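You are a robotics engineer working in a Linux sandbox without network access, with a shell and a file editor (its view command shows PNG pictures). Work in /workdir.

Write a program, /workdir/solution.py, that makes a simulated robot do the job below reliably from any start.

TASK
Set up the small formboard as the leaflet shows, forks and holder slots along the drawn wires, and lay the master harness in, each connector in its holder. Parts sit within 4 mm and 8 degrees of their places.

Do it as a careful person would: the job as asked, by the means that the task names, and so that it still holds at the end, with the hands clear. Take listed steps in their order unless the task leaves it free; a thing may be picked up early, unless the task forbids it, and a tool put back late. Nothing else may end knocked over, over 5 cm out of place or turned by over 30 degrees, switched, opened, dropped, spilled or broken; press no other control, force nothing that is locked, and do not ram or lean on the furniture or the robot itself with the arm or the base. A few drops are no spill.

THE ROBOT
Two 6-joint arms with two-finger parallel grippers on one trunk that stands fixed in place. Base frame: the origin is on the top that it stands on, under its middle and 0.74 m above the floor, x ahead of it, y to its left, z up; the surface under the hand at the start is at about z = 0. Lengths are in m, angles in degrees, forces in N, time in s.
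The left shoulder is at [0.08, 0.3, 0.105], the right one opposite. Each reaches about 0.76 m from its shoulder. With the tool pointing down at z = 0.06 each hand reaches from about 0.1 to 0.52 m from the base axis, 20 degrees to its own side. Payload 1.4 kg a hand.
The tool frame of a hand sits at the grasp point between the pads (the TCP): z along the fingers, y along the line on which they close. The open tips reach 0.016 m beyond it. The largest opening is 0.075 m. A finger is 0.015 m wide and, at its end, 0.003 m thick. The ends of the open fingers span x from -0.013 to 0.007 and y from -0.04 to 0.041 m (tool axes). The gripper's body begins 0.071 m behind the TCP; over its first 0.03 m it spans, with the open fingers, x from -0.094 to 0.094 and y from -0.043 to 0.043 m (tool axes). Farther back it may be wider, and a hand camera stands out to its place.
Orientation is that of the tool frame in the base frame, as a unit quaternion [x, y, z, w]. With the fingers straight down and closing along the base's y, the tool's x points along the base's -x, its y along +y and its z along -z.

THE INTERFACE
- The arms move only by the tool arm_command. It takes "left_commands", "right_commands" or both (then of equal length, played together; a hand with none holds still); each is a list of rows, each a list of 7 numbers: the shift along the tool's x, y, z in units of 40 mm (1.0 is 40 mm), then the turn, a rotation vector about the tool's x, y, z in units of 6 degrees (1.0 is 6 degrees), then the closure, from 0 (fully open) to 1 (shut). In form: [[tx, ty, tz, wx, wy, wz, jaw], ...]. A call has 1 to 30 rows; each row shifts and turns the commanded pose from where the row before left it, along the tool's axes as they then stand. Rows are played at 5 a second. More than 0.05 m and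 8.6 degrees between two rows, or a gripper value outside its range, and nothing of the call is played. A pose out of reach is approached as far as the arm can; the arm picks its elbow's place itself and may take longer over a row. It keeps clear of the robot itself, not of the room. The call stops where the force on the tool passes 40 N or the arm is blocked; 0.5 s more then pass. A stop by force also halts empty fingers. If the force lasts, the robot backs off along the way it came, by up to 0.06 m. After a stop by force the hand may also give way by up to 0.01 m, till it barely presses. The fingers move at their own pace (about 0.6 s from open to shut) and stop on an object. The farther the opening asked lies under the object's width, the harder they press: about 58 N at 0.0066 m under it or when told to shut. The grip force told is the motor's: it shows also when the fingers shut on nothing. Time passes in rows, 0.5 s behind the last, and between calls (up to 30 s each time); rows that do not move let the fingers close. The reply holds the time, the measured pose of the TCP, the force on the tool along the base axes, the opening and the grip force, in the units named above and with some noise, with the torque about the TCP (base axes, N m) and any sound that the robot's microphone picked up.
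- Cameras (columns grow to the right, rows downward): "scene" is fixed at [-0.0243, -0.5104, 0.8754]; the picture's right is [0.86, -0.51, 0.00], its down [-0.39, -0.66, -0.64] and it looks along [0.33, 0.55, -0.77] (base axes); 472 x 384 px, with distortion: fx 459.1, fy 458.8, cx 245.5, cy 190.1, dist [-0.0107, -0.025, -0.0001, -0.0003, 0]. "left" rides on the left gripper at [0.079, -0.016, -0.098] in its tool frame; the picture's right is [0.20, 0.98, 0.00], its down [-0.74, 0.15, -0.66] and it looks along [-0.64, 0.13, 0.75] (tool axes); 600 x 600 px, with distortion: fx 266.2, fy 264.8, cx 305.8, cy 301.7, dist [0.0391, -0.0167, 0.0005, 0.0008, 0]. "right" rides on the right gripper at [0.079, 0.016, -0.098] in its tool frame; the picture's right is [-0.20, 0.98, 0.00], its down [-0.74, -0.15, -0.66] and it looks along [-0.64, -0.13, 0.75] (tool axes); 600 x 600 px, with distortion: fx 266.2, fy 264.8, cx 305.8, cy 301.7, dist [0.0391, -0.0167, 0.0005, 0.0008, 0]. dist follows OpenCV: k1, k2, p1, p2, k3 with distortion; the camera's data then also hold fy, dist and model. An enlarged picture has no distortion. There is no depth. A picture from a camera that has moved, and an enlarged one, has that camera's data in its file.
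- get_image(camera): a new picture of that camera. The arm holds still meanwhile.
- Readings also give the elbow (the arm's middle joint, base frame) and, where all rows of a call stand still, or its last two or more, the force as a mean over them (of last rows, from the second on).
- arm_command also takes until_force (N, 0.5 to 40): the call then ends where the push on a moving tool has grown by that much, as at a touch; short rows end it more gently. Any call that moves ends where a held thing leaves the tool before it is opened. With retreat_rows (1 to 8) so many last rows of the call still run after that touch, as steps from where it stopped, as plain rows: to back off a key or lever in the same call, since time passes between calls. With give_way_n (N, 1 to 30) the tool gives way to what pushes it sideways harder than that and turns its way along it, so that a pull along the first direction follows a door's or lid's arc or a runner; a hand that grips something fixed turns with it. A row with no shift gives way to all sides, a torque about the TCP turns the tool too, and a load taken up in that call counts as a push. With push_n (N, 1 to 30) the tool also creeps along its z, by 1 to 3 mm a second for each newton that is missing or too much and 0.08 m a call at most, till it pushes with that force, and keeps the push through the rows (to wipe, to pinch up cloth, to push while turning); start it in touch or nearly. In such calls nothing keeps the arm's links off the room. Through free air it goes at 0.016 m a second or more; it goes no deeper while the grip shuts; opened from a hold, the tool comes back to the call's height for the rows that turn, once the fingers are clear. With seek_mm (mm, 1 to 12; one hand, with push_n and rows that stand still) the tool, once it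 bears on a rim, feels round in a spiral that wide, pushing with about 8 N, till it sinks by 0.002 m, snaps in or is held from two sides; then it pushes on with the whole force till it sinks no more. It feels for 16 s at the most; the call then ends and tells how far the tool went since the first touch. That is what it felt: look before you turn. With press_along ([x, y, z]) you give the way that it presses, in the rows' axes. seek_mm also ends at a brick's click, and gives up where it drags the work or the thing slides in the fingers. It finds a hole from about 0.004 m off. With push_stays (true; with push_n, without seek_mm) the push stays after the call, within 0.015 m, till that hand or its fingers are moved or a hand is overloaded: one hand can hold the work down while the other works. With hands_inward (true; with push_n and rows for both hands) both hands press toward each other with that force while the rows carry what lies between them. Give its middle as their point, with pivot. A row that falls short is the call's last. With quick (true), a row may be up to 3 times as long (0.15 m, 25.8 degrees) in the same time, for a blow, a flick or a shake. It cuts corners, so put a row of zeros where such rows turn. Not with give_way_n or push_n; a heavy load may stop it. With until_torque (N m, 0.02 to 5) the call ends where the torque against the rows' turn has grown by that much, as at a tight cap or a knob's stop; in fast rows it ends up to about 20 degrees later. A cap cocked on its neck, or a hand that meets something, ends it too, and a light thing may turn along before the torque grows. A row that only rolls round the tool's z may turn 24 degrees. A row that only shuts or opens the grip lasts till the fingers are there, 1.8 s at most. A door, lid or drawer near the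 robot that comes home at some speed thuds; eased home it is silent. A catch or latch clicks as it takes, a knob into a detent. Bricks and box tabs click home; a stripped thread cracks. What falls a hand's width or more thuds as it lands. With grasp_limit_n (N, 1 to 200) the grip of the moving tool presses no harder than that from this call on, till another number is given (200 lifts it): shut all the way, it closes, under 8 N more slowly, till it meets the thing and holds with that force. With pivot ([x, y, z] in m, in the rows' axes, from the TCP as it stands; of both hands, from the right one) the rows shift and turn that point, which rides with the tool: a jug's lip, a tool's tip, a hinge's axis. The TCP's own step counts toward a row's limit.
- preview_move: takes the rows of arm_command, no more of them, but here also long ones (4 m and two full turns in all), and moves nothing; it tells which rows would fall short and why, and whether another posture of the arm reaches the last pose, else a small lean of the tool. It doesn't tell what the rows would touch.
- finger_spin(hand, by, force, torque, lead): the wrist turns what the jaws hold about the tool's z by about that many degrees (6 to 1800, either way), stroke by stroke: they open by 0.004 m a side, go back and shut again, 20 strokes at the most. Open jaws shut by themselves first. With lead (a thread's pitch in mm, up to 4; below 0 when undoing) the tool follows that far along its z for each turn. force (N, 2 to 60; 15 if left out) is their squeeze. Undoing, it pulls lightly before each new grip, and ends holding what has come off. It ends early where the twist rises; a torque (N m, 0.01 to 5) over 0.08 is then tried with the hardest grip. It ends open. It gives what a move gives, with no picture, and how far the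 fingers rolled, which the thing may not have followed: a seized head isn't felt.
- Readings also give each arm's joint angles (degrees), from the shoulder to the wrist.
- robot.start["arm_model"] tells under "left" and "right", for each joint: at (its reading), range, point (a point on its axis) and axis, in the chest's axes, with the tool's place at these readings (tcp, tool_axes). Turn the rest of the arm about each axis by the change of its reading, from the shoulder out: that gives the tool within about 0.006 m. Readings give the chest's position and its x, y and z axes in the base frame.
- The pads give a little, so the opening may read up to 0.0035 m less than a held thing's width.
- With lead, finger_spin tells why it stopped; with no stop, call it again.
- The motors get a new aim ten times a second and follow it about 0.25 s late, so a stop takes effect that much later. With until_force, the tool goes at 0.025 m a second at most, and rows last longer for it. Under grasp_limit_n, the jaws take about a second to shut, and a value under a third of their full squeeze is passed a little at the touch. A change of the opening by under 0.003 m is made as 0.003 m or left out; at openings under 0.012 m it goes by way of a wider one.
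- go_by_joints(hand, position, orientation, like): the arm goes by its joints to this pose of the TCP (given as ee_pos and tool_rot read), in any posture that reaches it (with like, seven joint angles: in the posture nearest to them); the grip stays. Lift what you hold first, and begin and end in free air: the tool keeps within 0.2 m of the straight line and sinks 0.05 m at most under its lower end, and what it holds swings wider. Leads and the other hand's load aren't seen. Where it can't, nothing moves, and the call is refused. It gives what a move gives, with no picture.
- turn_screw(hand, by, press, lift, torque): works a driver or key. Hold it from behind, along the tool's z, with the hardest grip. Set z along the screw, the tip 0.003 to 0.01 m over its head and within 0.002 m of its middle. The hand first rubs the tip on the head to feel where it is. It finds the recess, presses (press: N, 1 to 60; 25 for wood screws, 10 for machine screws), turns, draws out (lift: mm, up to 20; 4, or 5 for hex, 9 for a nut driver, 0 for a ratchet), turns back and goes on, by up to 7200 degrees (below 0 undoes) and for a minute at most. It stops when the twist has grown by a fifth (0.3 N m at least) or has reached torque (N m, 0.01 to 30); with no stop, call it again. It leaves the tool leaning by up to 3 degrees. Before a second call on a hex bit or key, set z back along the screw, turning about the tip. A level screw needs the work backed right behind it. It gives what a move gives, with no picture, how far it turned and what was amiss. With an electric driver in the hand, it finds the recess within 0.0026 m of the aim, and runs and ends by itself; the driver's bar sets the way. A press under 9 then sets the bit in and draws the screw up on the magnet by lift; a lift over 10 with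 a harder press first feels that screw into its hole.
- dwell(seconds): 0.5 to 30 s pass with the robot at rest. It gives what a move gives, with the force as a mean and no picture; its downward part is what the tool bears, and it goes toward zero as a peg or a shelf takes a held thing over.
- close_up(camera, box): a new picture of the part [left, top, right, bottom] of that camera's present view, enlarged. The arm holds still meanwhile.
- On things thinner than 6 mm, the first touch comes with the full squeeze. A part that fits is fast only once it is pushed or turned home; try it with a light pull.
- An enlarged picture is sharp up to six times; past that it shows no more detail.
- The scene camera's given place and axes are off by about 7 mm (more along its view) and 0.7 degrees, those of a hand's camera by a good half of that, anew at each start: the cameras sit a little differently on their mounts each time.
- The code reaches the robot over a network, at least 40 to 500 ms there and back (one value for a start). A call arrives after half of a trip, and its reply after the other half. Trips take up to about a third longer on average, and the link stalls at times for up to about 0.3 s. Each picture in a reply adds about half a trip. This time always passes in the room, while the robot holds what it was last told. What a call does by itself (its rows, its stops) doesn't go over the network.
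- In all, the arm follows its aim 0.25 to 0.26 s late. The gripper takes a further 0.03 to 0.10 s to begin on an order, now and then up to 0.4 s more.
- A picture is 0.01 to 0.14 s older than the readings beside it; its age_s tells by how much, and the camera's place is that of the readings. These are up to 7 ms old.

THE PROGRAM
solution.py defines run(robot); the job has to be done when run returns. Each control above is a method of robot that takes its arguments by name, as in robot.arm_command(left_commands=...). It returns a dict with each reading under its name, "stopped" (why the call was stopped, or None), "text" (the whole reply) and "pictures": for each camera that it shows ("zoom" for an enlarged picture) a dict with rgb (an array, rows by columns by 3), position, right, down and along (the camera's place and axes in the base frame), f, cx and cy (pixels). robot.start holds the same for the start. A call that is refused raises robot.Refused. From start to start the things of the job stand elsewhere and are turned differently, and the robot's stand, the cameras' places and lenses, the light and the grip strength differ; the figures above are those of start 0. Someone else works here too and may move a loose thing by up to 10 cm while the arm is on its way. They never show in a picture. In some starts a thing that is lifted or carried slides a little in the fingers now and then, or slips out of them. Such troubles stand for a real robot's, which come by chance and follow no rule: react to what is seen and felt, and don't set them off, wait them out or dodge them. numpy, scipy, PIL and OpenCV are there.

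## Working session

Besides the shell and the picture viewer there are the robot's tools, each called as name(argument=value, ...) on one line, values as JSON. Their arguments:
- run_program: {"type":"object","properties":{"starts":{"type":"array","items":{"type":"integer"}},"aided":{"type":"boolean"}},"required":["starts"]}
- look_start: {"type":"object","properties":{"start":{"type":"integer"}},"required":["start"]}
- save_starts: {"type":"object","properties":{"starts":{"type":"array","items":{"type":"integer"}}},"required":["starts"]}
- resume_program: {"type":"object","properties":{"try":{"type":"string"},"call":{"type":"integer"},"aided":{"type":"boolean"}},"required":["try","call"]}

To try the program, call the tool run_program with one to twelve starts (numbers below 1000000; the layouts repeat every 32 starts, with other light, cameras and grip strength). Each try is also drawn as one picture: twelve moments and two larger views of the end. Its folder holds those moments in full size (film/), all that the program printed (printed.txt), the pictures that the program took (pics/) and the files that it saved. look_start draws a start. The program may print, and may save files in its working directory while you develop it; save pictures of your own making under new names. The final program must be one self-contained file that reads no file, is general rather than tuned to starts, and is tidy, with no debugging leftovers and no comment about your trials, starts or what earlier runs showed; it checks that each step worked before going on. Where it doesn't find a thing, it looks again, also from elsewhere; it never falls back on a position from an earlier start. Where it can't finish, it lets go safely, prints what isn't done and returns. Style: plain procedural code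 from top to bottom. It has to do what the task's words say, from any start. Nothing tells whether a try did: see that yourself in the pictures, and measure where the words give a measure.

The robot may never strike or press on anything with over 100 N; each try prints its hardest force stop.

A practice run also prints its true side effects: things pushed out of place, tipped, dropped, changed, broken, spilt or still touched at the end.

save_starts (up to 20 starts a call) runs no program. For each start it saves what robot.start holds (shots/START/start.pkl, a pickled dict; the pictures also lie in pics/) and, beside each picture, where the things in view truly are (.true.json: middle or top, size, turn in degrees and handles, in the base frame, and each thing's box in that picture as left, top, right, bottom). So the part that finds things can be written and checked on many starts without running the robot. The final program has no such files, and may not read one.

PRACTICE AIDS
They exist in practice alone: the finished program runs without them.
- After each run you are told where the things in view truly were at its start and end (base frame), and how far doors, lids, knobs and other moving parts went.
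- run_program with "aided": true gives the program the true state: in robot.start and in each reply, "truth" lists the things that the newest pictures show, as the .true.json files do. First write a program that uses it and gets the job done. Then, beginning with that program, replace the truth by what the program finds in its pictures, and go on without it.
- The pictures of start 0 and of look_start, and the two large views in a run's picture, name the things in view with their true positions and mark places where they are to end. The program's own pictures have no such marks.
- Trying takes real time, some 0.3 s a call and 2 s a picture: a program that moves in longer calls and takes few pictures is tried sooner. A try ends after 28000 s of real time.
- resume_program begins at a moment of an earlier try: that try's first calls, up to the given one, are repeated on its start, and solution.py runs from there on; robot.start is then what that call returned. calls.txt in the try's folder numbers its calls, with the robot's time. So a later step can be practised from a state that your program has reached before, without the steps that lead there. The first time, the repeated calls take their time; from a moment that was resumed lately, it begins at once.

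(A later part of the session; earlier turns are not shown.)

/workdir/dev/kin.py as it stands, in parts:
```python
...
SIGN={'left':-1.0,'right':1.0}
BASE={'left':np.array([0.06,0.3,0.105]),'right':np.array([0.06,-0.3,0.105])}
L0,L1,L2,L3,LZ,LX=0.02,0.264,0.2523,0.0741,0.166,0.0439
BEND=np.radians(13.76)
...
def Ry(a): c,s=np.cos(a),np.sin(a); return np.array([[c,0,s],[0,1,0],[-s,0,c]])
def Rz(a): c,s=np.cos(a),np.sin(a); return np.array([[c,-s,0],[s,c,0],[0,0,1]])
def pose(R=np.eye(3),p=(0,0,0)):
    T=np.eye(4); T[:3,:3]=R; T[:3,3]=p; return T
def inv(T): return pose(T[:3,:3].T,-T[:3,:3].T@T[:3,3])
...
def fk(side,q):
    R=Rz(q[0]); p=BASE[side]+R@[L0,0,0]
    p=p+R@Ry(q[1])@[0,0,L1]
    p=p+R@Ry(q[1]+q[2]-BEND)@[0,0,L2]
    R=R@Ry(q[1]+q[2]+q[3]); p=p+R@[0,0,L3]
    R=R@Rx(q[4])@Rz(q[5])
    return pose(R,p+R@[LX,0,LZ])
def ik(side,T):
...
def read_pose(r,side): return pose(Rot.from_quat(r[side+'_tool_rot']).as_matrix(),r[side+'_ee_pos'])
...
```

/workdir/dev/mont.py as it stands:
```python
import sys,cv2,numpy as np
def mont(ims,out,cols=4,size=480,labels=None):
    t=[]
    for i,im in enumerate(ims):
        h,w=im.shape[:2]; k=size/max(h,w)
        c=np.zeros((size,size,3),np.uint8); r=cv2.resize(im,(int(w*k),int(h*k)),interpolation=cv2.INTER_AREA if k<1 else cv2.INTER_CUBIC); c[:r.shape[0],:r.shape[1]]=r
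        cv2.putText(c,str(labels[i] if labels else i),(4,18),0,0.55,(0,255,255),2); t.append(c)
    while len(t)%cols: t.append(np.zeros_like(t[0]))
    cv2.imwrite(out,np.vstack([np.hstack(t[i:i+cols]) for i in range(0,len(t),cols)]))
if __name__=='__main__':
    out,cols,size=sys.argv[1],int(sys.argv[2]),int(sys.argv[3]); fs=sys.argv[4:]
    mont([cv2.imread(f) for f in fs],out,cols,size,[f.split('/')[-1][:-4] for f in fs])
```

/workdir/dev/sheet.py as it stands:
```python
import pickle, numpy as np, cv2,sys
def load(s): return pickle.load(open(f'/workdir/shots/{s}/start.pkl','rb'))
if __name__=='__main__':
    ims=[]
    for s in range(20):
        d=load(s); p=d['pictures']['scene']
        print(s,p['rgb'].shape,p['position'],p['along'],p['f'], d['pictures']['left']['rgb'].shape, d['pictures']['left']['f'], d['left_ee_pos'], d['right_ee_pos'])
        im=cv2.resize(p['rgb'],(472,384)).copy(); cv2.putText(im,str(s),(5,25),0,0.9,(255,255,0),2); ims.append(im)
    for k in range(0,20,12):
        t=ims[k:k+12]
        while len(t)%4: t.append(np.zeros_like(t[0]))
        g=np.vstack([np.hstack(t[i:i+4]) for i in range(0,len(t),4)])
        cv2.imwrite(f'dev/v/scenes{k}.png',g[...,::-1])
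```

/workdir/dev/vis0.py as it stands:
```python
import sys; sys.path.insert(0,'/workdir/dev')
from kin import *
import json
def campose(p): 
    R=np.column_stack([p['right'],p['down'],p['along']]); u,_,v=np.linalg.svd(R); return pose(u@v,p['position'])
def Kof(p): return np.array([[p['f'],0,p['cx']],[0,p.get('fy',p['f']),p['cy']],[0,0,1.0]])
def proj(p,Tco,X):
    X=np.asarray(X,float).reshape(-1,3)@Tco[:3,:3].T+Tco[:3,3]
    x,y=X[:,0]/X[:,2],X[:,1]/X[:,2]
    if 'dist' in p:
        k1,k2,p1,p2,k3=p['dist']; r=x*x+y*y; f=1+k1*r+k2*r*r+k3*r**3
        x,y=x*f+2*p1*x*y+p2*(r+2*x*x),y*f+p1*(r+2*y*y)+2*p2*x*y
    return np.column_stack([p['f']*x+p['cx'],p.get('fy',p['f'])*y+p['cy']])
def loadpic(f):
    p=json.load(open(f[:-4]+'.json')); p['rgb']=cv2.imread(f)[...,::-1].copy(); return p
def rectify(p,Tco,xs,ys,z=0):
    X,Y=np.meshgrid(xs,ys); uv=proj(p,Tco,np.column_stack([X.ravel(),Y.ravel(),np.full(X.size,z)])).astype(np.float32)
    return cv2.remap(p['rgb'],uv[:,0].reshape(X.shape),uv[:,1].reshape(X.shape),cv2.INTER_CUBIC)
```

```bash
cd /workdir/dev; cat > t5.py <<'E'
from vis0 import *
from mont import mont
ims=[]
for run in ('007_start42','007_start74'):
  for l in pickle.load(open(f'/workdir/runs/{run}/log.pkl','rb')):
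    if l['tag']=='grip': ims.append(l['pic']['rgb'][...,::-1]); print(l['pic']['f'],l['pic']['position'],l['r']['right_width'])
mont([np.clip((i/255.)**0.6*255,0,255).astype(np.uint8) for i in ims],'v/m.png',4,472)
E
python3 t5.py
```

```text
2401.5 [-0.2189  0.5672  0.9413] 0.0749
1129.8 [-0.2189  0.5672  0.9413] 0.0749
2401.5 [-0.2189  0.5672  0.9413] 0.0749
1129.8 [-0.2189  0.5672  0.9413] 0.0749
2401.5 [-0.2189  0.5672  0.9413] 0.0
1129.8 [-0.2189  0.5672  0.9413] 0.0
2817.6 [-0.6601  0.9465  0.6778] 0.075
1326.2 [-0.6601  0.9465  0.6778] 0.075
2817.6 [-0.6601  0.9465  0.6778] 0.075
1325.4 [-0.6601  0.9465  0.6778] 0.075
2817.6 [-0.6601  0.9465  0.6778] 0.0
1326.2 [-0.6601  0.9465  0.6778] 0.0
```

View /workdir/dev/v/m.png

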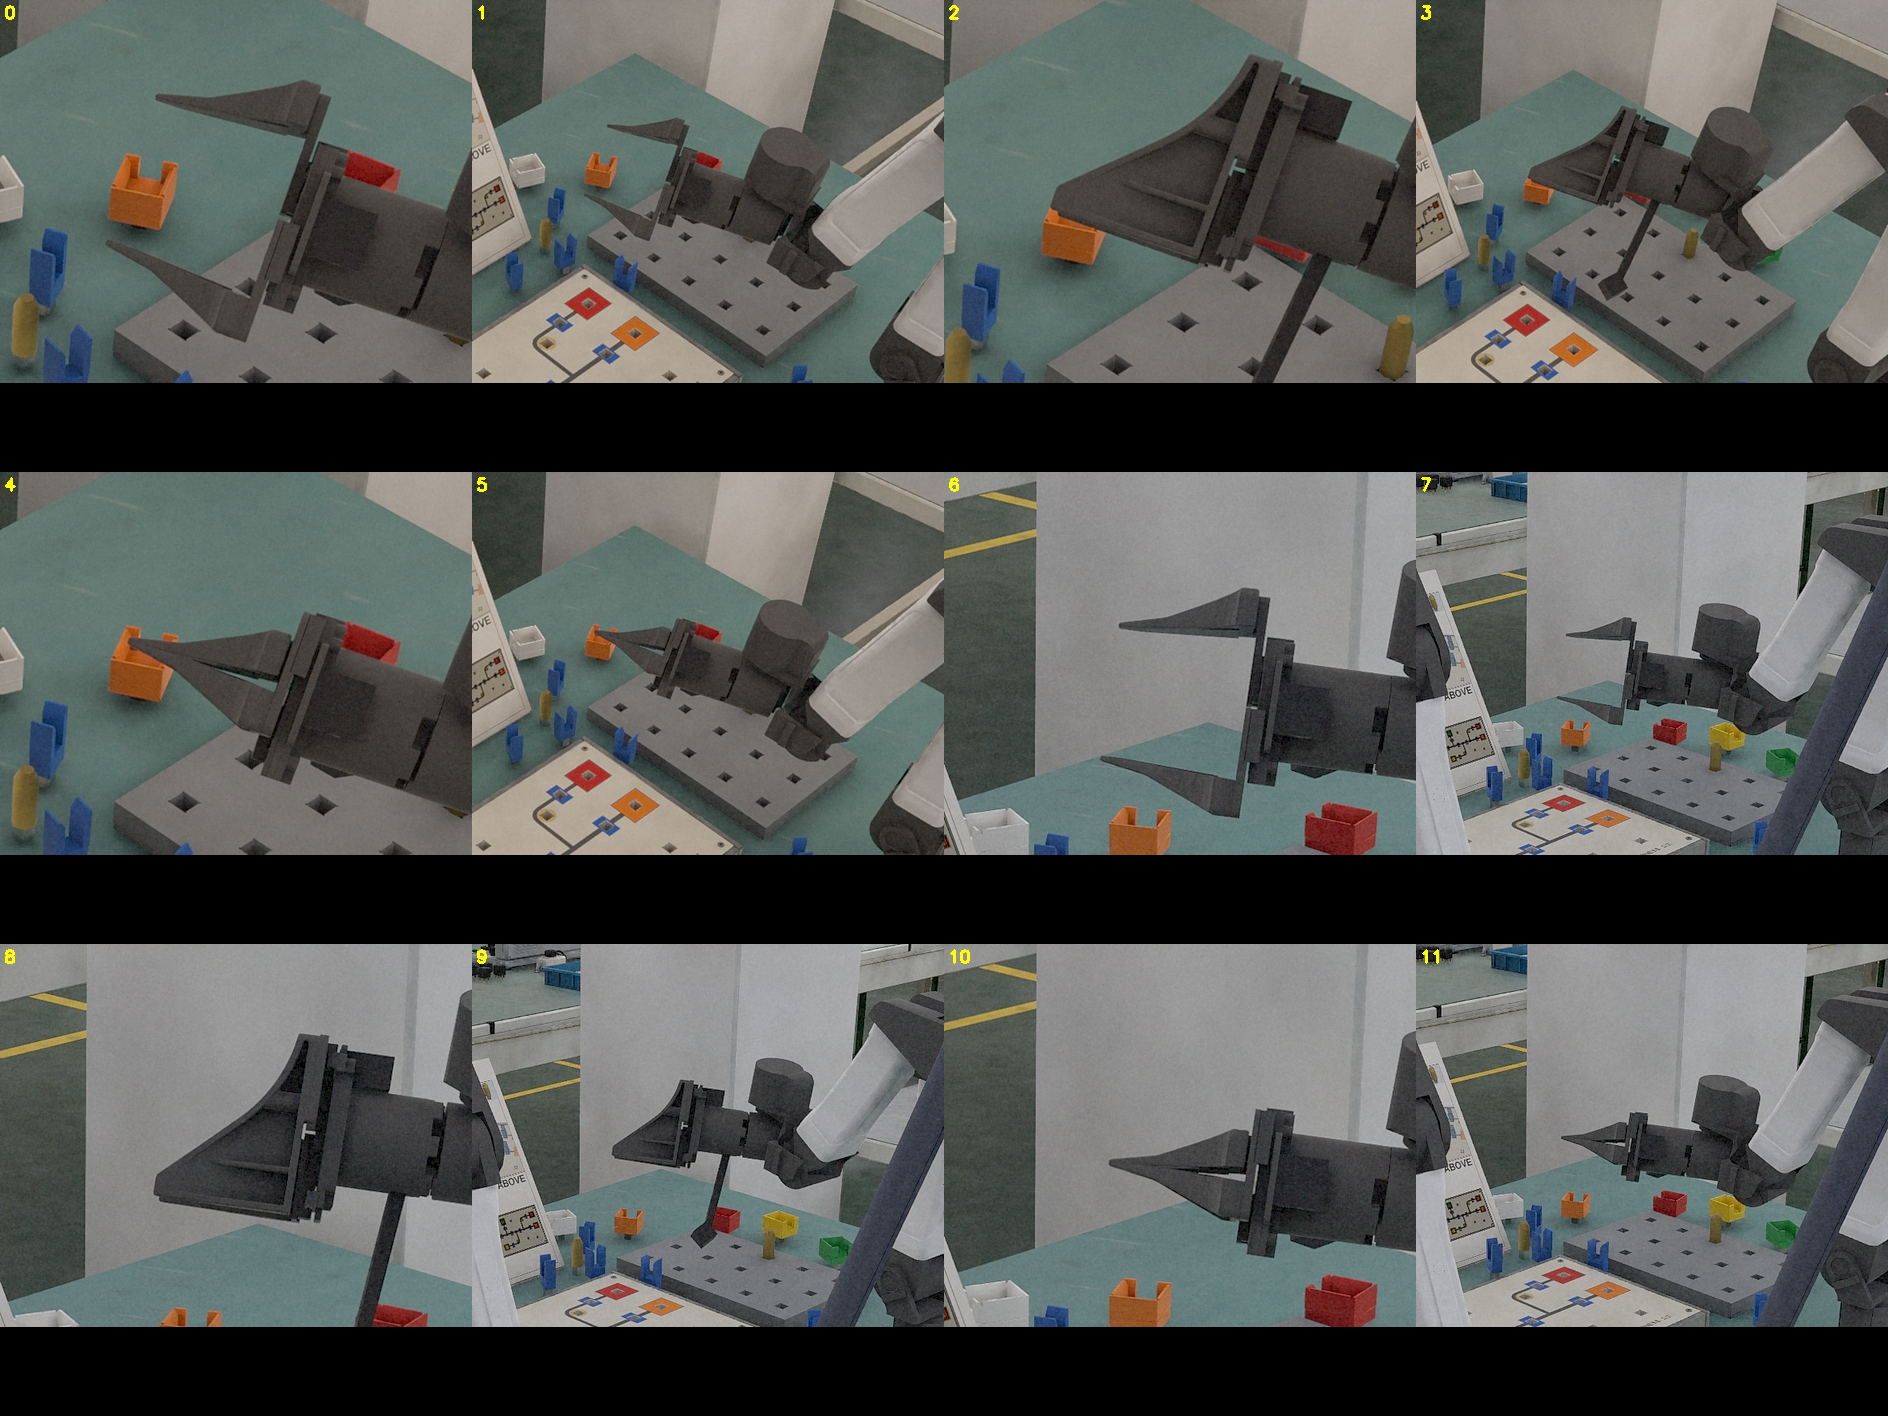

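```bash
cd /workdir/dev; cat > t5.py <<'E'
from vis0 import *
L=[l for l in pickle.load(open(f'/workdir/runs/007_start74/log.pkl','rb')) if l['tag']=='grip']
off=np.radians([0.2,0.3,0.5,2.28,1.84,0.35])
def view(l,ax,xs,ys,z,res,shift=(0,0)):
    T=pose(p=[0.015,0.003,-0.003])@fk('right',ik('right',read_pose(l['r'],'right'))+off)
    M=pose(np.column_stack(ax))
    a=np.arange(xs[0],xs[1],res); b=np.arange(ys[0],ys[1],res)
    im=rectify(l['pic'],inv(campose(l['pic']))@T@M,a+shift[0],b+shift[1],z)
    im=np.clip((im/255.)**0.5*300,0,255).astype(np.uint8)[...,::-1].copy()
    st=0.01 if res<0.0003 else 0.02
    for x in np.arange(np.ceil(xs[0]/st)*st,xs[1],st): c=int(round((x-xs[0])/res)); o=im.copy(); cv2.line(o,(c,0),(c,2000),(0,255,255)); im=cv2.addWeighted(o,0.3,im,0.7,0); cv2.putText(im,f'{x*1000:.0f}',(c+2,12),0,0.4,(0,0,255))
    for y in np.arange(np.ceil(ys[0]/st)*st,ys[1],st): c=int(round((y-ys[0])/res)); o=im.copy(); cv2.line(o,(0,c),(2000,c),(0,255,255)); im=cv2.addWeighted(o,0.3,im,0.7,0); cv2.putText(im,f'{y*1000:.0f}',(2,c-2),0,0.4,(0,0,255))
    return im
X,Y,Z=np.eye(3)
a=view(L[2],[X,Z,np.cross(X,Z)],(-0.12,0.04),(-0.13,0.04),-0.04,0.00025)
b=view(L[0],[Y,Z,X],(-0.08,0.08),(-0.13,0.04),-0.01,0.00025)
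c=view(L[4],[Y,Z,X],(-0.08,0.08),(-0.13,0.04),-0.01,0.00025)
d=view(L[3],[X,Z,np.cross(X,Z)],(-0.16,0.16),(-0.26,0.04),0,0.0005)
e=view(L[1],[Y,Z,X],(-0.16,0.16),(-0.26,0.04),-0.044,0.0005)
cv2.imwrite('v/m.png',np.vstack([np.hstack([a,b,c]),np.hstack([d,e,e*0])]))
E
python3 t5.py
```

```text
(no output)
```

View /workdir/dev/v/m.png

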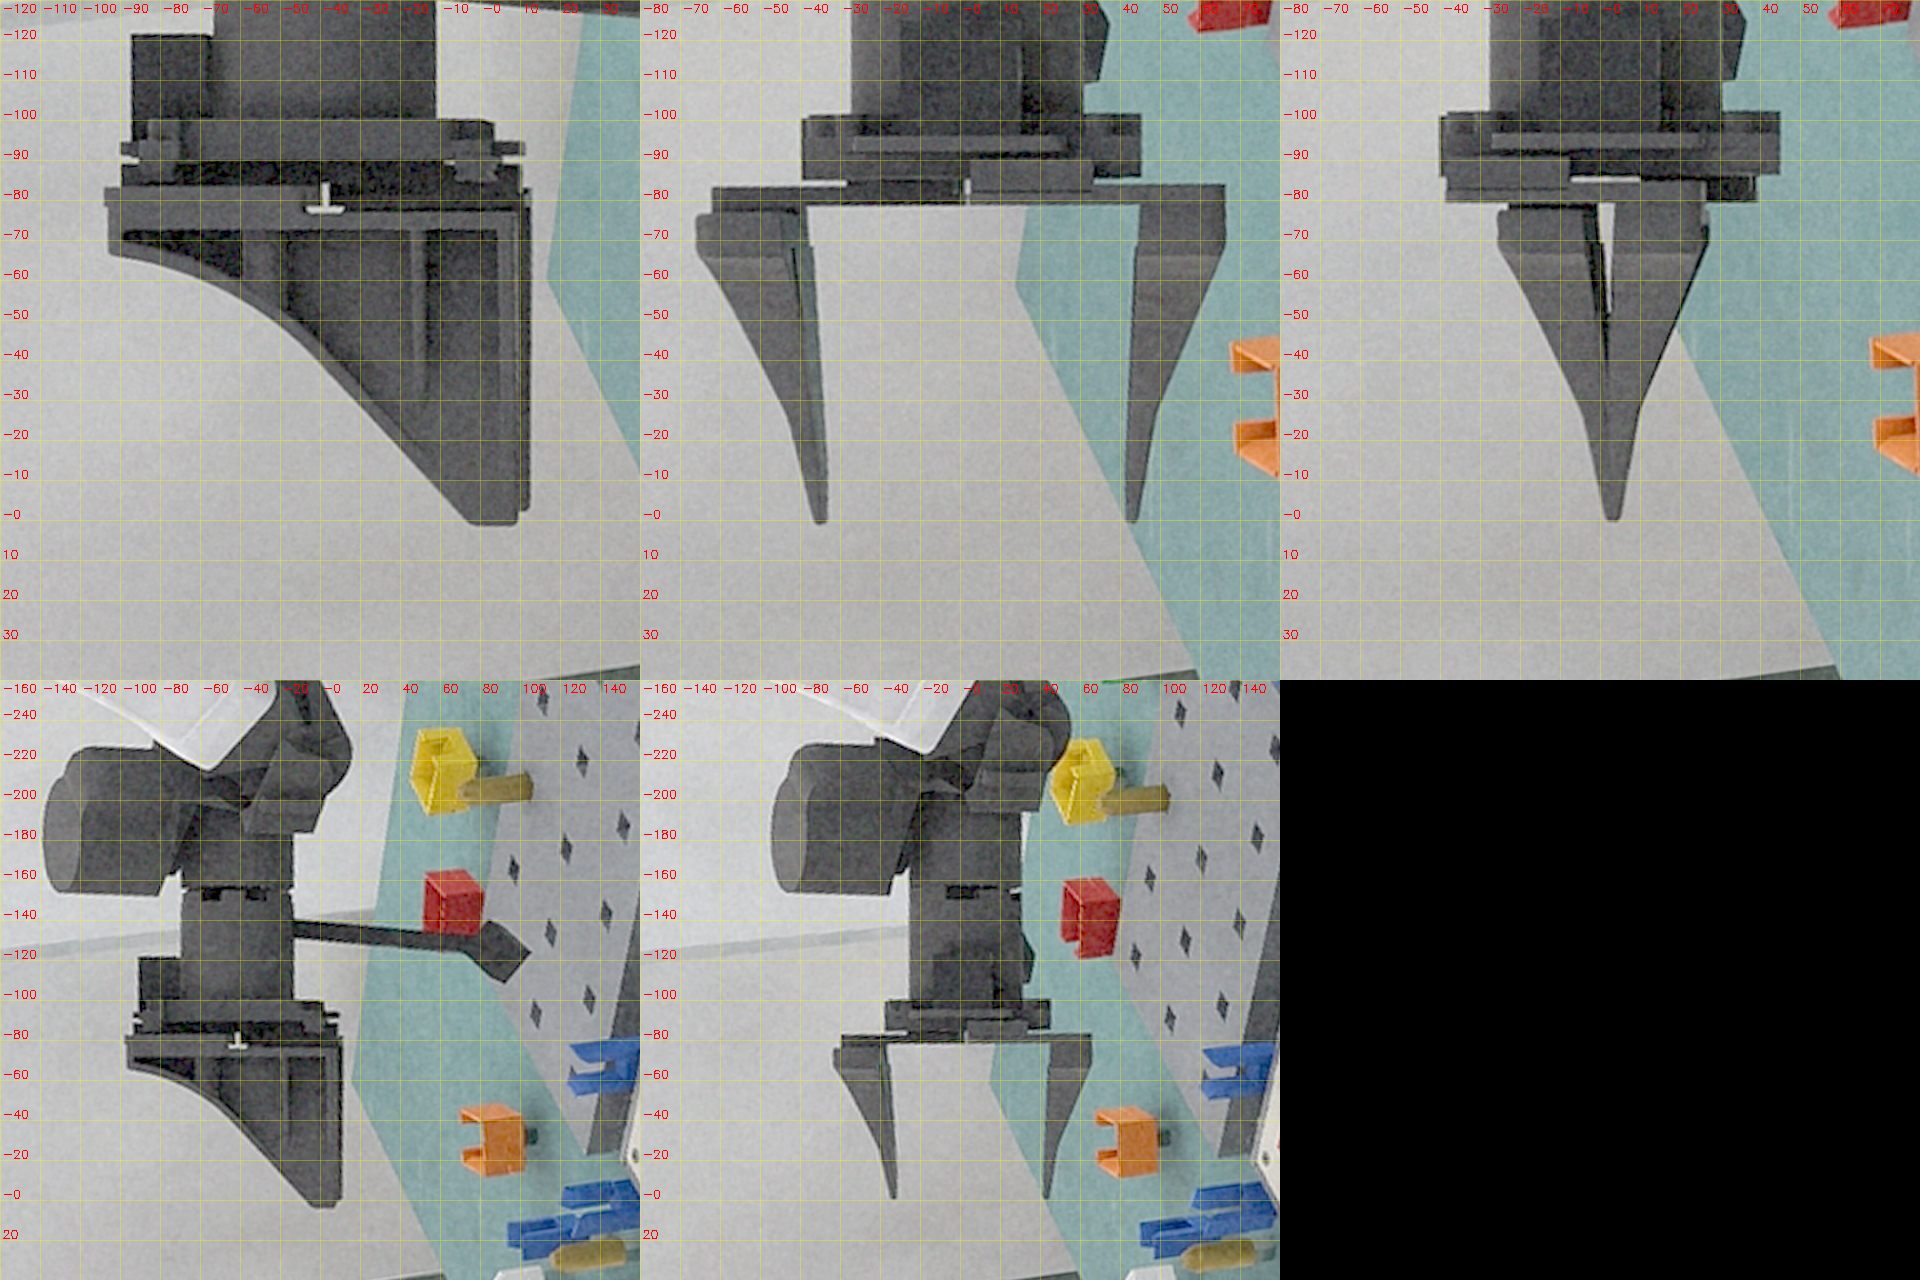

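```bash
cd /workdir
R=runs/006_start12/pics; python3 - <<'E'
import cv2,numpy as np
R='/workdir/runs/006_start12/pics/'
ims=[cv2.imread(R+f'{n:03d}_zoom.png') for n in (3,7,21,56,60,24)]
def en(i):
    g=i.astype(np.float32); b=cv2.GaussianBlur(g,(0,0),8); return np.clip(g+1.5*(g-b),0,255).astype(np.uint8)
ims=[en(cv2.resize(i,(600,600))) for i in ims]
cv2.imwrite('/workdir/dev/v/m.png',np.vstack([np.hstack(ims[:3]),np.hstack(ims[3:])]))
E
```

```text
(no output)
```

View /workdir/dev/v/m.png

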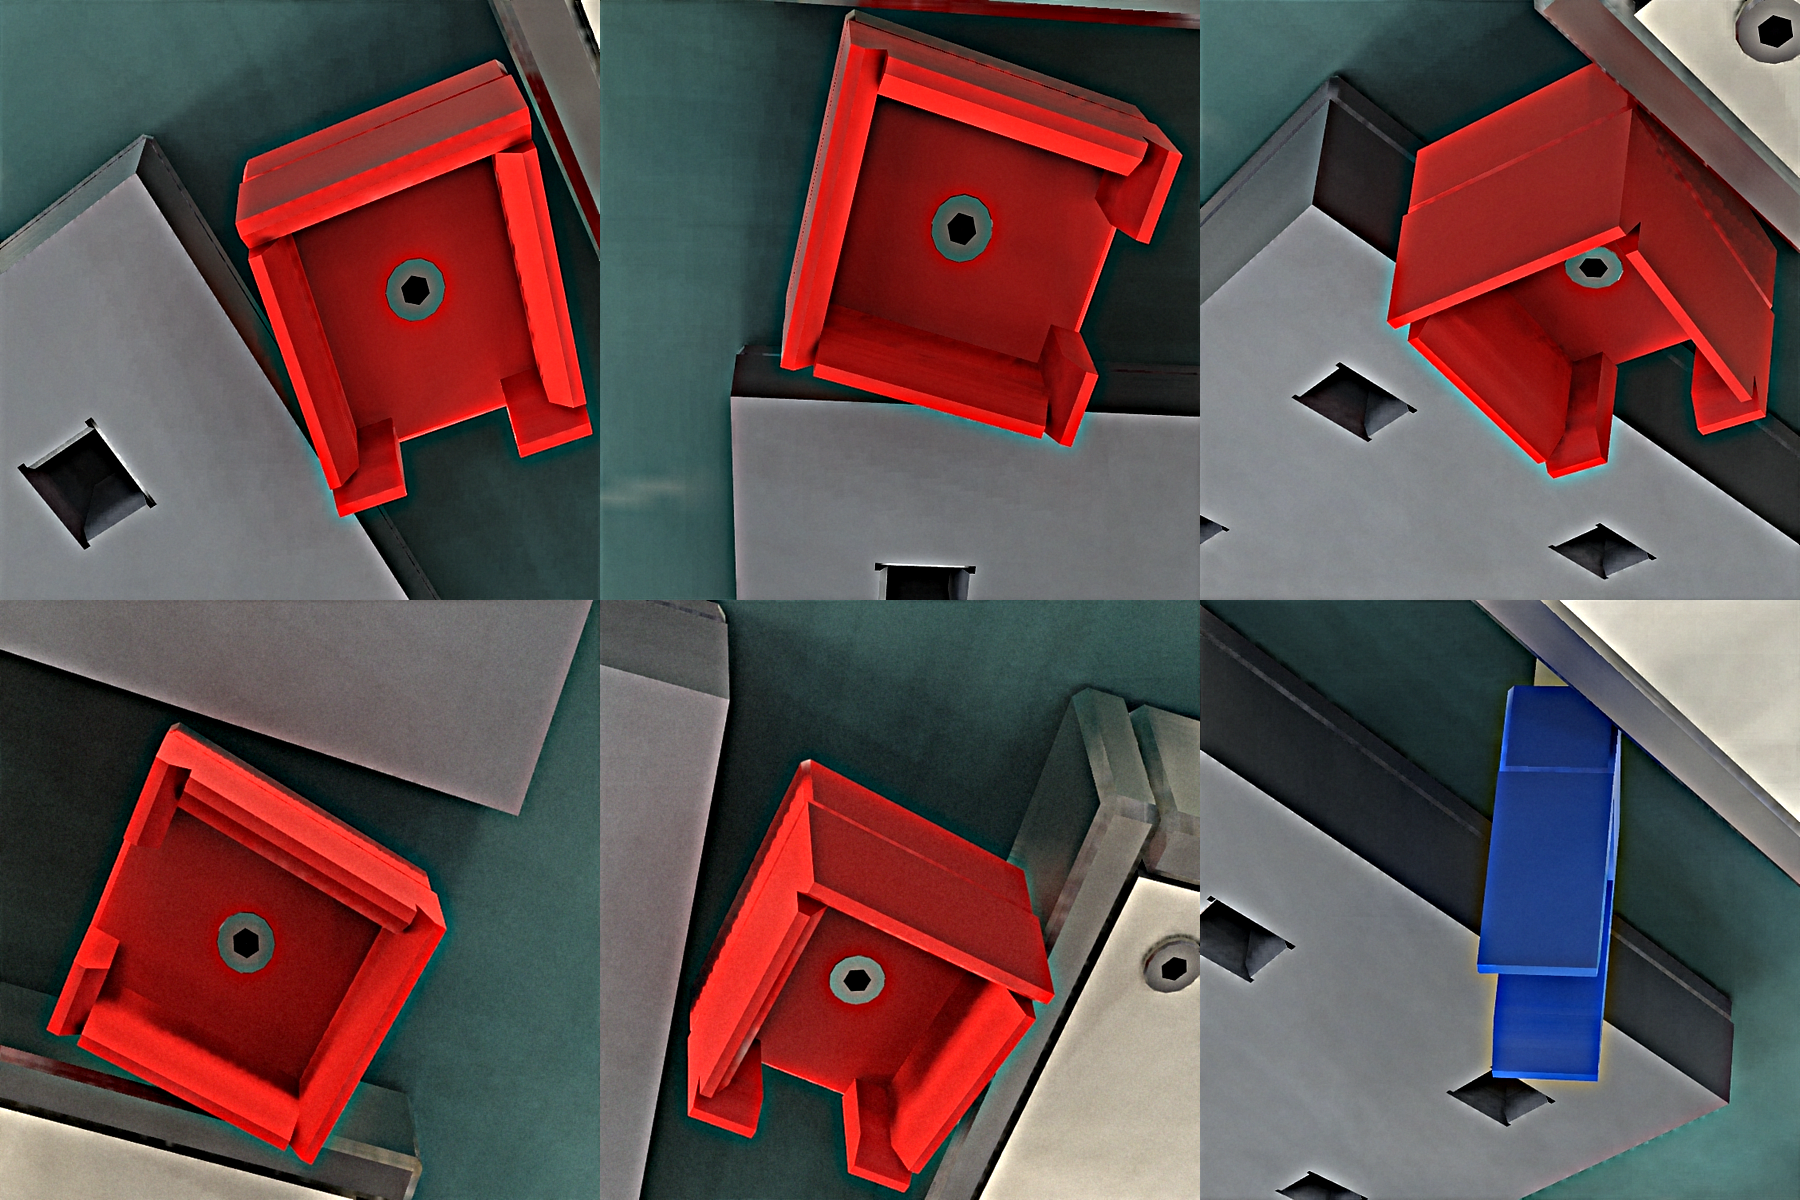

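```bash
mkdir -p /workdir/dev/src; cd /workdir/dev; cat > t6.py <<'E'
from board0 import *
out=[o for o in pickle.load(open('cal.pkl','rb')) if o['ok'] and o['tag']!='calz']
C={}
for s in SIGN:
    Cs=np.array([inv(read_pose(o['read'],s))@campose(o['pic']) for o in out if o['side']==s])
    C[s]=pose(Rot.from_matrix(Cs[:,:3,:3]).mean().as_matrix(),np.median(Cs[:,:3,3],0)); print(s,C[s][:3,3].round(5),Rot.from_matrix(C[s][:3,:3]).as_rotvec().round(5),Cs[:,:3,3].std(0)); print(C[s].round(4))
def M(v):
    v=np.asarray(v); T=np.zeros(v.shape[:-1]+(4,4)); T[...,:3,:3]=Rot.from_rotvec(v[...,3:].reshape(-1,3)).as_matrix().reshape(v.shape[:-1]+(3,3)); T[...,:3,3]=v[...,:3]; T[...,3,3]=1; return T
def J(ax,a):
    v=np.zeros(a.shape+(6,)); v[...,3+ax]=a; return M(v)
def fkc(s,q,y,mode):
    a1,a2,a3=q[:,1],q[:,1]+q[:,2]-BEND,q[:,1]+q[:,2]+q[:,3]
    t4=0.9*np.sin(a3)*(0.074+0.06*np.cos(q[:,4])); t3=t4+1.8*L2*np.sin(a2); t2=t3+2.9*L1*np.sin(a1); t5=0.054*np.sin(q[:,4])*np.cos(a3)
    g=np.column_stack([0*t2,t2,t3,t4,t5,0*t2])*9.81
    q=q+y[:6]+('g' in mode)*y[18:24]*g*0.3+('s' in mode)*y[24:30]*(q-np.radians([0,30,80,60,0,0]))*0.3+('h' in mode)*(y[60:66]*np.sin(2*q)+y[66:72]*np.cos(2*q))*0.1
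    e=lambda i,d:M(np.r_[d,0,0,0]+y[30+6*i:36+6*i]*np.r_[[0.1*('l' in mode)]*3,[0.2*('a' in mode)]*3])
    return M(np.r_[BASE[s],0,0,0]+y[12:18])@J(2,q[:,0])@e(0,[L0,0,0])@J(1,q[:,1])@e(1,[0,0,L1])@J(1,q[:,2]-BEND)@e(2,[0,0,L2])@J(1,q[:,3]+BEND)@e(3,[0,0,L3])@J(0,q[:,4])@e(4,[0,0,0])@J(2,q[:,5])@M([LX,0,LZ,0,0,0])@C[s]@M(y[6:12])
from scipy.optimize import least_squares
B=pose(Rz(-np.pi/2),[0.34,0,0.022])
for run in ('007_start10','007_start42','007_start74'):
  for s in SIGN:
    O=[o for o in out if o['run']==run and o['side']==s]
    q=np.array([ik(s,campose(o['pic'])@inv(C[s])) for o in O]); Tm=np.array([B@inv(o['T']) for o in O])@pose(p=[0,-0.06,0.15])
    for mode in ('','g','gl','ga','gs','gh','glash'):
        def res(y,raw=False):
            D=np.linalg.inv(fkc(s,q,y,mode)@pose(p=[0,-0.06,0.15]))@Tm
            R=np.column_stack([D[:,:3,3]*1000,np.degrees(Rot.from_matrix(D[:,:3,:3]).as_rotvec())*3])
            return R if raw else np.r_[R.ravel(),y/0.03*0.3]
        y=least_squares(res,np.zeros(72),loss='soft_l1',max_nfev=15).x; R=res(y,True)
        print(run,s,mode,'rms',np.round(R.std(0)/[1,1,1,3,3,3],2),'max',abs(R[:,:3]).max().round(1), ('off',np.degrees(y[:6]).round(1),'base',(y[12:15]*1000).round(1),np.degrees(y[15:18]).round(1),'g',np.degrees(y[19:23]*0.3).round(2)) if mode=='g' else '')
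E
time python3 t6.py | sed 's/array//g'
```

```text
left [ 0.07862 -0.01649 -0.09766] [-0.59927 -0.48827  1.30407] [0.00024626 0.00032115 0.00019116]
[[ 2.025e-01 -7.386e-01 -6.430e-01  7.860e-02]
 [ 9.793e-01  1.529e-01  1.328e-01 -1.650e-02]
 [ 2.000e-04 -6.566e-01  7.542e-01 -9.770e-02]
 [ 0.000e+00  0.000e+00  0.000e+00  1.000e+00]]
right [ 0.07842  0.01708 -0.09776] [-0.51456 -0.63269  1.69022] [0.00057991 0.00050868 0.00030179]
[[-2.033e-01 -7.386e-01 -6.428e-01  7.840e-02]
 [ 9.791e-01 -1.532e-01 -1.336e-01  1.710e-02]
 [ 2.000e-04 -6.565e-01  7.543e-01 -9.780e-02]
 [ 0.000e+00  0.000e+00  0.000e+00  1.000e+00]]
007_start10 left  rms [0.8  0.51 0.78 0.11 0.13 0.13] max 2.1 
007_start10 left g rms [0.94 0.53 0.66 0.11 0.13 0.1 ] max 2.4 ('off', ([-0.4, -0.6, -0.6, -1.9, -2.5,  1.6]), 'base', ([ -3. ,  -5.5, -14.3]), ([ 0.1, -0.9, -0.4]), 'g', ([ 0.05, -0.14,  0.01,  0.02]))
007_start10 left gl rms [0.56 0.43 0.5  0.09 0.11 0.1 ] max 1.7 
007_start10 left ga rms [0.68 0.45 0.54 0.11 0.11 0.1 ] max 1.6 
007_start10 left gs rms [0.81 0.56 0.59 0.11 0.12 0.1 ] max 2.1 
007_start10 left gh rms [0.88 0.55 0.63 0.11 0.12 0.1 ] max 2.2 
007_start10 left glash rms [0.46 0.44 0.45 0.07 0.1  0.1 ] max 1.2 
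007_start10 right  rms [0.5  0.31 0.48 0.12 0.11 0.09] max 1.8 
007_start10 right g rms [0.49 0.27 0.38 0.08 0.1  0.08] max 1.2 ('off', ([0.3, 0.2, 0.5, 2.1, 1.9, 0.3]), 'base', ([21.4,  0.4, -5.6]), ([ 0.1, -1.1,  0.3]), 'g', ([0.04, 0.02, 0.56, 0.86]))
007_start10 right gl rms [0.56 0.35 0.48 0.12 0.11 0.09] max 1.4 
007_start10 right ga rms [0.47 0.26 0.39 0.09 0.1  0.08] max 1.2 
007_start10 right gs rms [0.48 0.28 0.38 0.08 0.1  0.07] max 1.1 
007_start10 right gh rms [0.47 0.29 0.37 0.08 0.09 0.08] max 1.1 
007_start10 right glash rms [0.44 0.25 0.34 0.07 0.08 0.07] max 1.0 
007_start42 left  rms [0.62 0.5  0.58 0.12 0.14 0.12] max 1.7 
007_start42 left g rms [0.63 0.42 0.4  0.09 0.11 0.09] max 1.5 ('off', ([-0.3, -0.8, -0.4, -2.8, -2.7,  1.7]), 'base', ([ -4.1,  -5.9, -10.4]), ([ 0. , -0.7, -0.4]), 'g', ([0.06, 0.  , 0.05, 0.05]))
007_start42 left gl rms [0.5  0.43 0.49 0.08 0.11 0.09] max 1.6 
007_start42 left ga rms [0.32 0.37 0.44 0.06 0.1  0.07] max 1.2 
007_start42 left gs rms [0.45 0.45 0.47 0.08 0.11 0.09] max 1.5 
007_start42 left gh rms [0.54 0.43 0.41 0.08 0.11 0.09] max 1.4 
007_start42 left glash rms [0.34 0.38 0.41 0.06 0.09 0.08] max 1.2 
007_start42 right  rms [0.6  0.54 0.59 0.17 0.13 0.1 ] max 1.5 
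007_start42 right g rms [0.57 0.46 0.42 0.16 0.1  0.09] max 1.6 ('off', ([0.3, 0. , 0.6, 2.1, 1.9, 0.6]), 'base', ([22.8,  0.7, -6.3]), ([ 0.2, -1.2,  0.3]), 'g', ([0.06, 0.05, 0.49, 0.81]))
007_start42 right gl rms [0.58 0.45 0.36 0.16 0.1  0.09] max 1.5 
007_start42 right ga rms [0.53 0.45 0.37 0.16 0.1  0.08] max 1.7 
007_start42 right gs rms [0.58 0.46 0.39 0.15 0.1  0.08] max 1.5 
007_start42 right gh rms [0.56 0.44 0.39 0.15 0.1  0.08] max 1.4 
007_start42 right glash rms [0.51 0.42 0.34 0.15 0.09 0.08] max 1.4 
007_start74 left  rms [0.64 0.42 0.49 0.11 0.13 0.12] max 1.4 
007_start74 left g rms [0.63 0.43 0.39 0.05 0.1  0.08] max 1.6 ('off', ([-0.3, -0.3,  0.3, -3.6, -2.7,  1.7]), 'base', ([-4.9, -5.6, -5.9]), ([-0.1, -0.9, -0.3]), 'g', ([ 0.05, -0.04,  0.47,  0.72]))
007_start74 left gl rms [0.63 0.42 0.39 0.05 0.1  0.08] max 1.6 
007_start74 left ga rms [0.62 0.38 0.37 0.07 0.11 0.08] max 1.3 
007_start74 left gs rms [0.64 0.42 0.4  0.05 0.1  0.08] max 1.6 
007_start74 left gh rms [0.63 0.42 0.39 0.05 0.1  0.08] max 1.6 
007_start74 left glash rms [0.63 0.43 0.34 0.06 0.1  0.08] max 1.3 
007_start74 right  rms [0.6  0.43 0.6  0.1  0.12 0.09] max 1.5 
007_start74 right g rms [0.56 0.34 0.42 0.07 0.1  0.07] max 1.1 ('off', ([ 0.3, -0. ,  0.7,  2.2,  1.9,  0.4]), 'base', ([22.7,  0.5, -6.7]), ([ 0.2, -1.1,  0.3]), 'g', ([0.06, 0.02, 0.54, 0.78]))
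007_start74 right gl rms [0.55 0.32 0.41 0.06 0.09 0.07] max 1.0 
007_start74 right ga rms [0.48 0.32 0.35 0.07 0.1  0.07] max 1.1 
007_start74 right gs rms [0.55 0.35 0.42 0.06 0.1  0.06] max 1.1 
007_start74 right gh rms [0.54 0.34 0.38 0.06 0.09 0.07] max 1.1 
007_start74 right glash rms [0.45 0.28 0.3  0.06 0.08 0.06] max 1.0 
real	0m13.773s
user	0m26.949s
sys	0m0.062s
```

```bash
cd /workdir/dev; python3 - <<'E'
from sheet import load
from mont import mont
import numpy as np,cv2
ims=[np.hstack([load(s)['pictures'][c]['rgb'][:340,:,::-1] for c in ('right','left')]) for s in range(32)]
ims=[cv2.resize(i,(470,133),interpolation=cv2.INTER_AREA) for i in ims]
cv2.imwrite('v/m.png',np.vstack([np.hstack(ims[i:i+4]) for i in range(0,32,4)]))
E
```

```text
(no output)
```

View /workdir/dev/v/m.png

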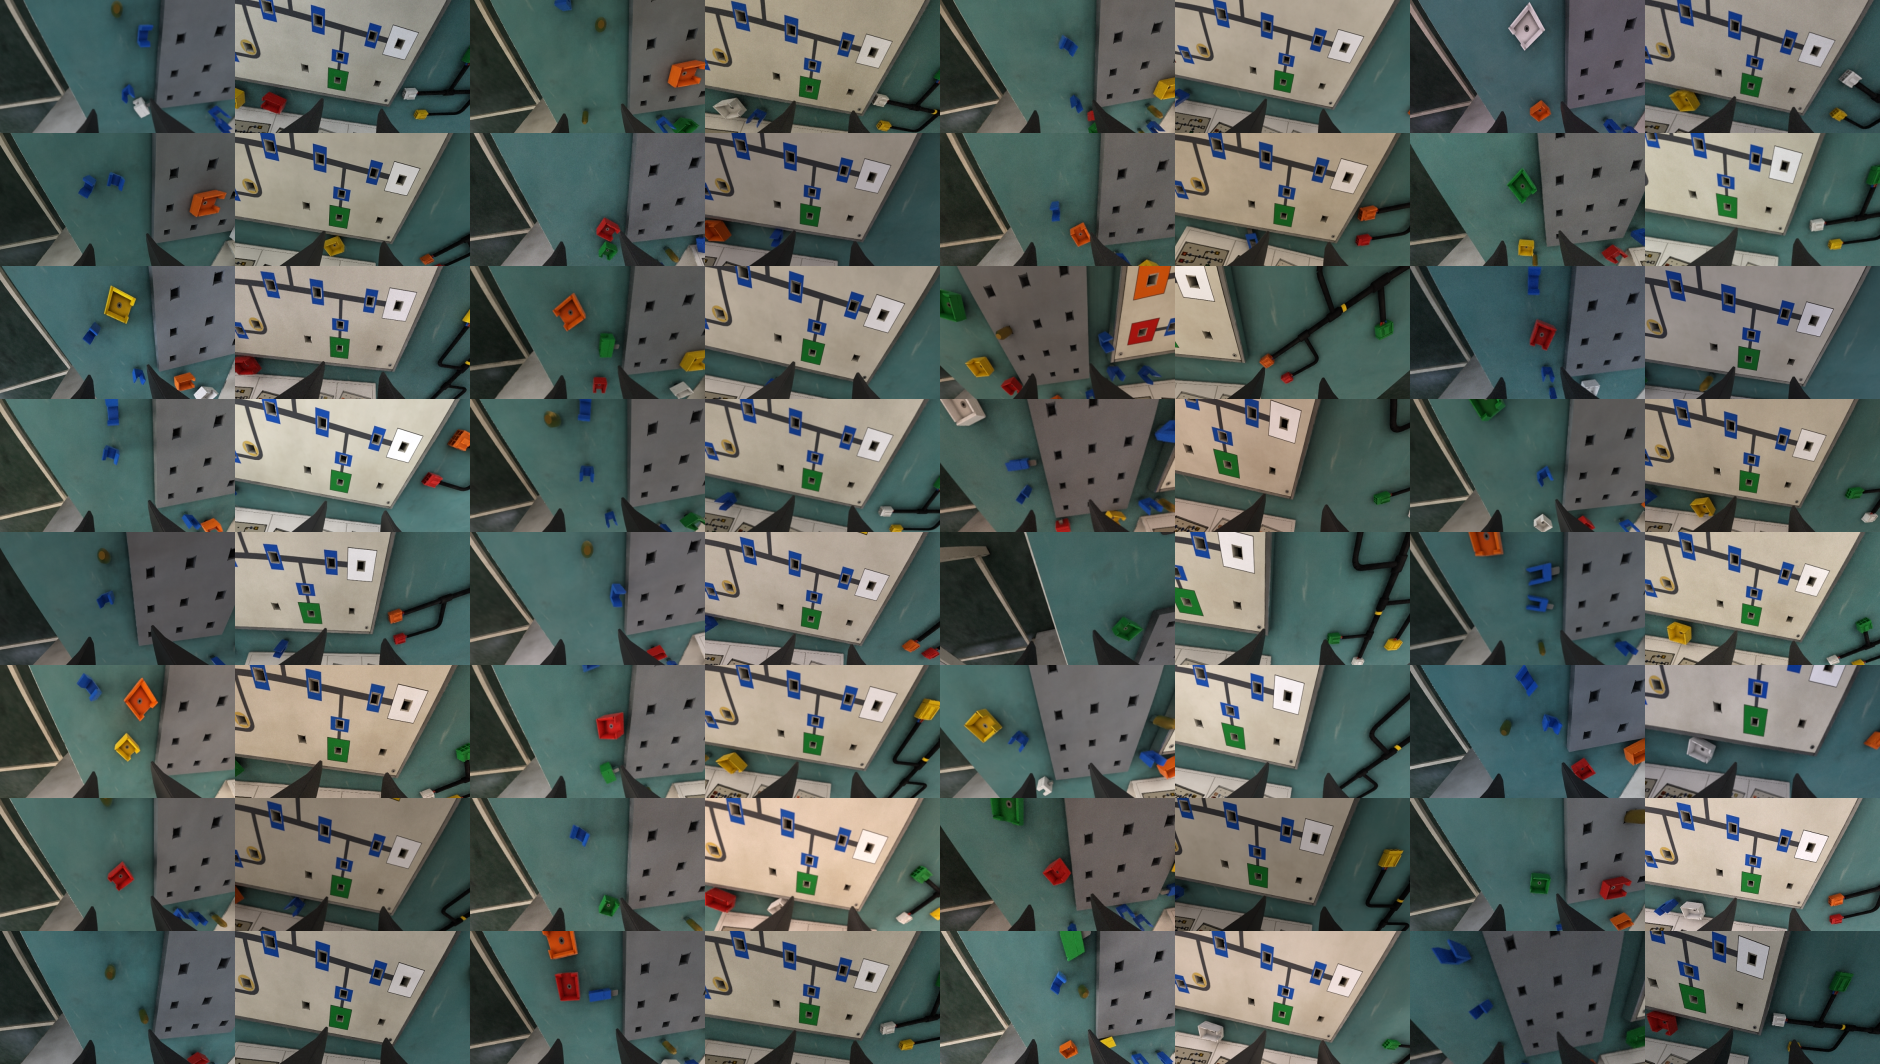

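```bash
cd /workdir/dev; cat > t7.py <<'E'
from vis0 import *
from sheet import load
import itertools
def box(im,p,T,c,h,col,k,off):
    V=np.array(list(itertools.product(*[(-x,x) for x in h])))+c
    uv=(proj(p,inv(campose(p))@T,V)-off)*k
    for i in range(8):
        for b in (1,2,4):
            if not i&b: cv2.line(im,tuple(uv[i].astype(int)),tuple(uv[i|b].astype(int)),col,1,cv2.LINE_AA)
ims=[]
for s in (3,19,16,18):
    p=load(s)['pictures']['scene']; k=2; im=cv2.resize(p['rgb'][...,::-1],None,fx=k,fy=k,interpolation=cv2.INTER_CUBIC); im=np.clip((im/255.)**0.7*255,0,255).astype(np.uint8)
    I=np.eye(4); o=np.zeros(2)
    box(im,p,I,[0,0,0.02],[0.045,0.045,0.02],(0,255,255),k,o)
    box(im,p,pose(Ry(np.radians(-20)),[0,0,0.07]),[0,0,0.3],[0.022,0.022,0.3],(0,255,255),k,o)
    for y in (-0.3,0.3):
        box(im,p,I,[0.06,y,0.005],[0.036,0.1,0.005],(0,0,255),k,o); box(im,p,I,[0.065,y,0.07],[0.045,0.045,0.07],(0,0,255),k,o)
    box(im,p,I,[0.32,0.2,-0.001],[0.42,0.75,0.001],(255,255,0),k,o)
    for t in json.load(open(f'/workdir/shots/{s}/pics/000_scene.true.json'))['things']:
        if t['name']=='leaflet': box(im,p,pose(Rz(np.radians(t['yaw'])),t['centre']),[0,0,0],np.array(t['size'])/2,(0,255,0),k,o)
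    ims.append(im)
cv2.imwrite('v/m.png',np.vstack([np.hstack(ims[:2]),np.hstack(ims[2:])]))
E
python3 t7.py
```

```text
(no output)
```

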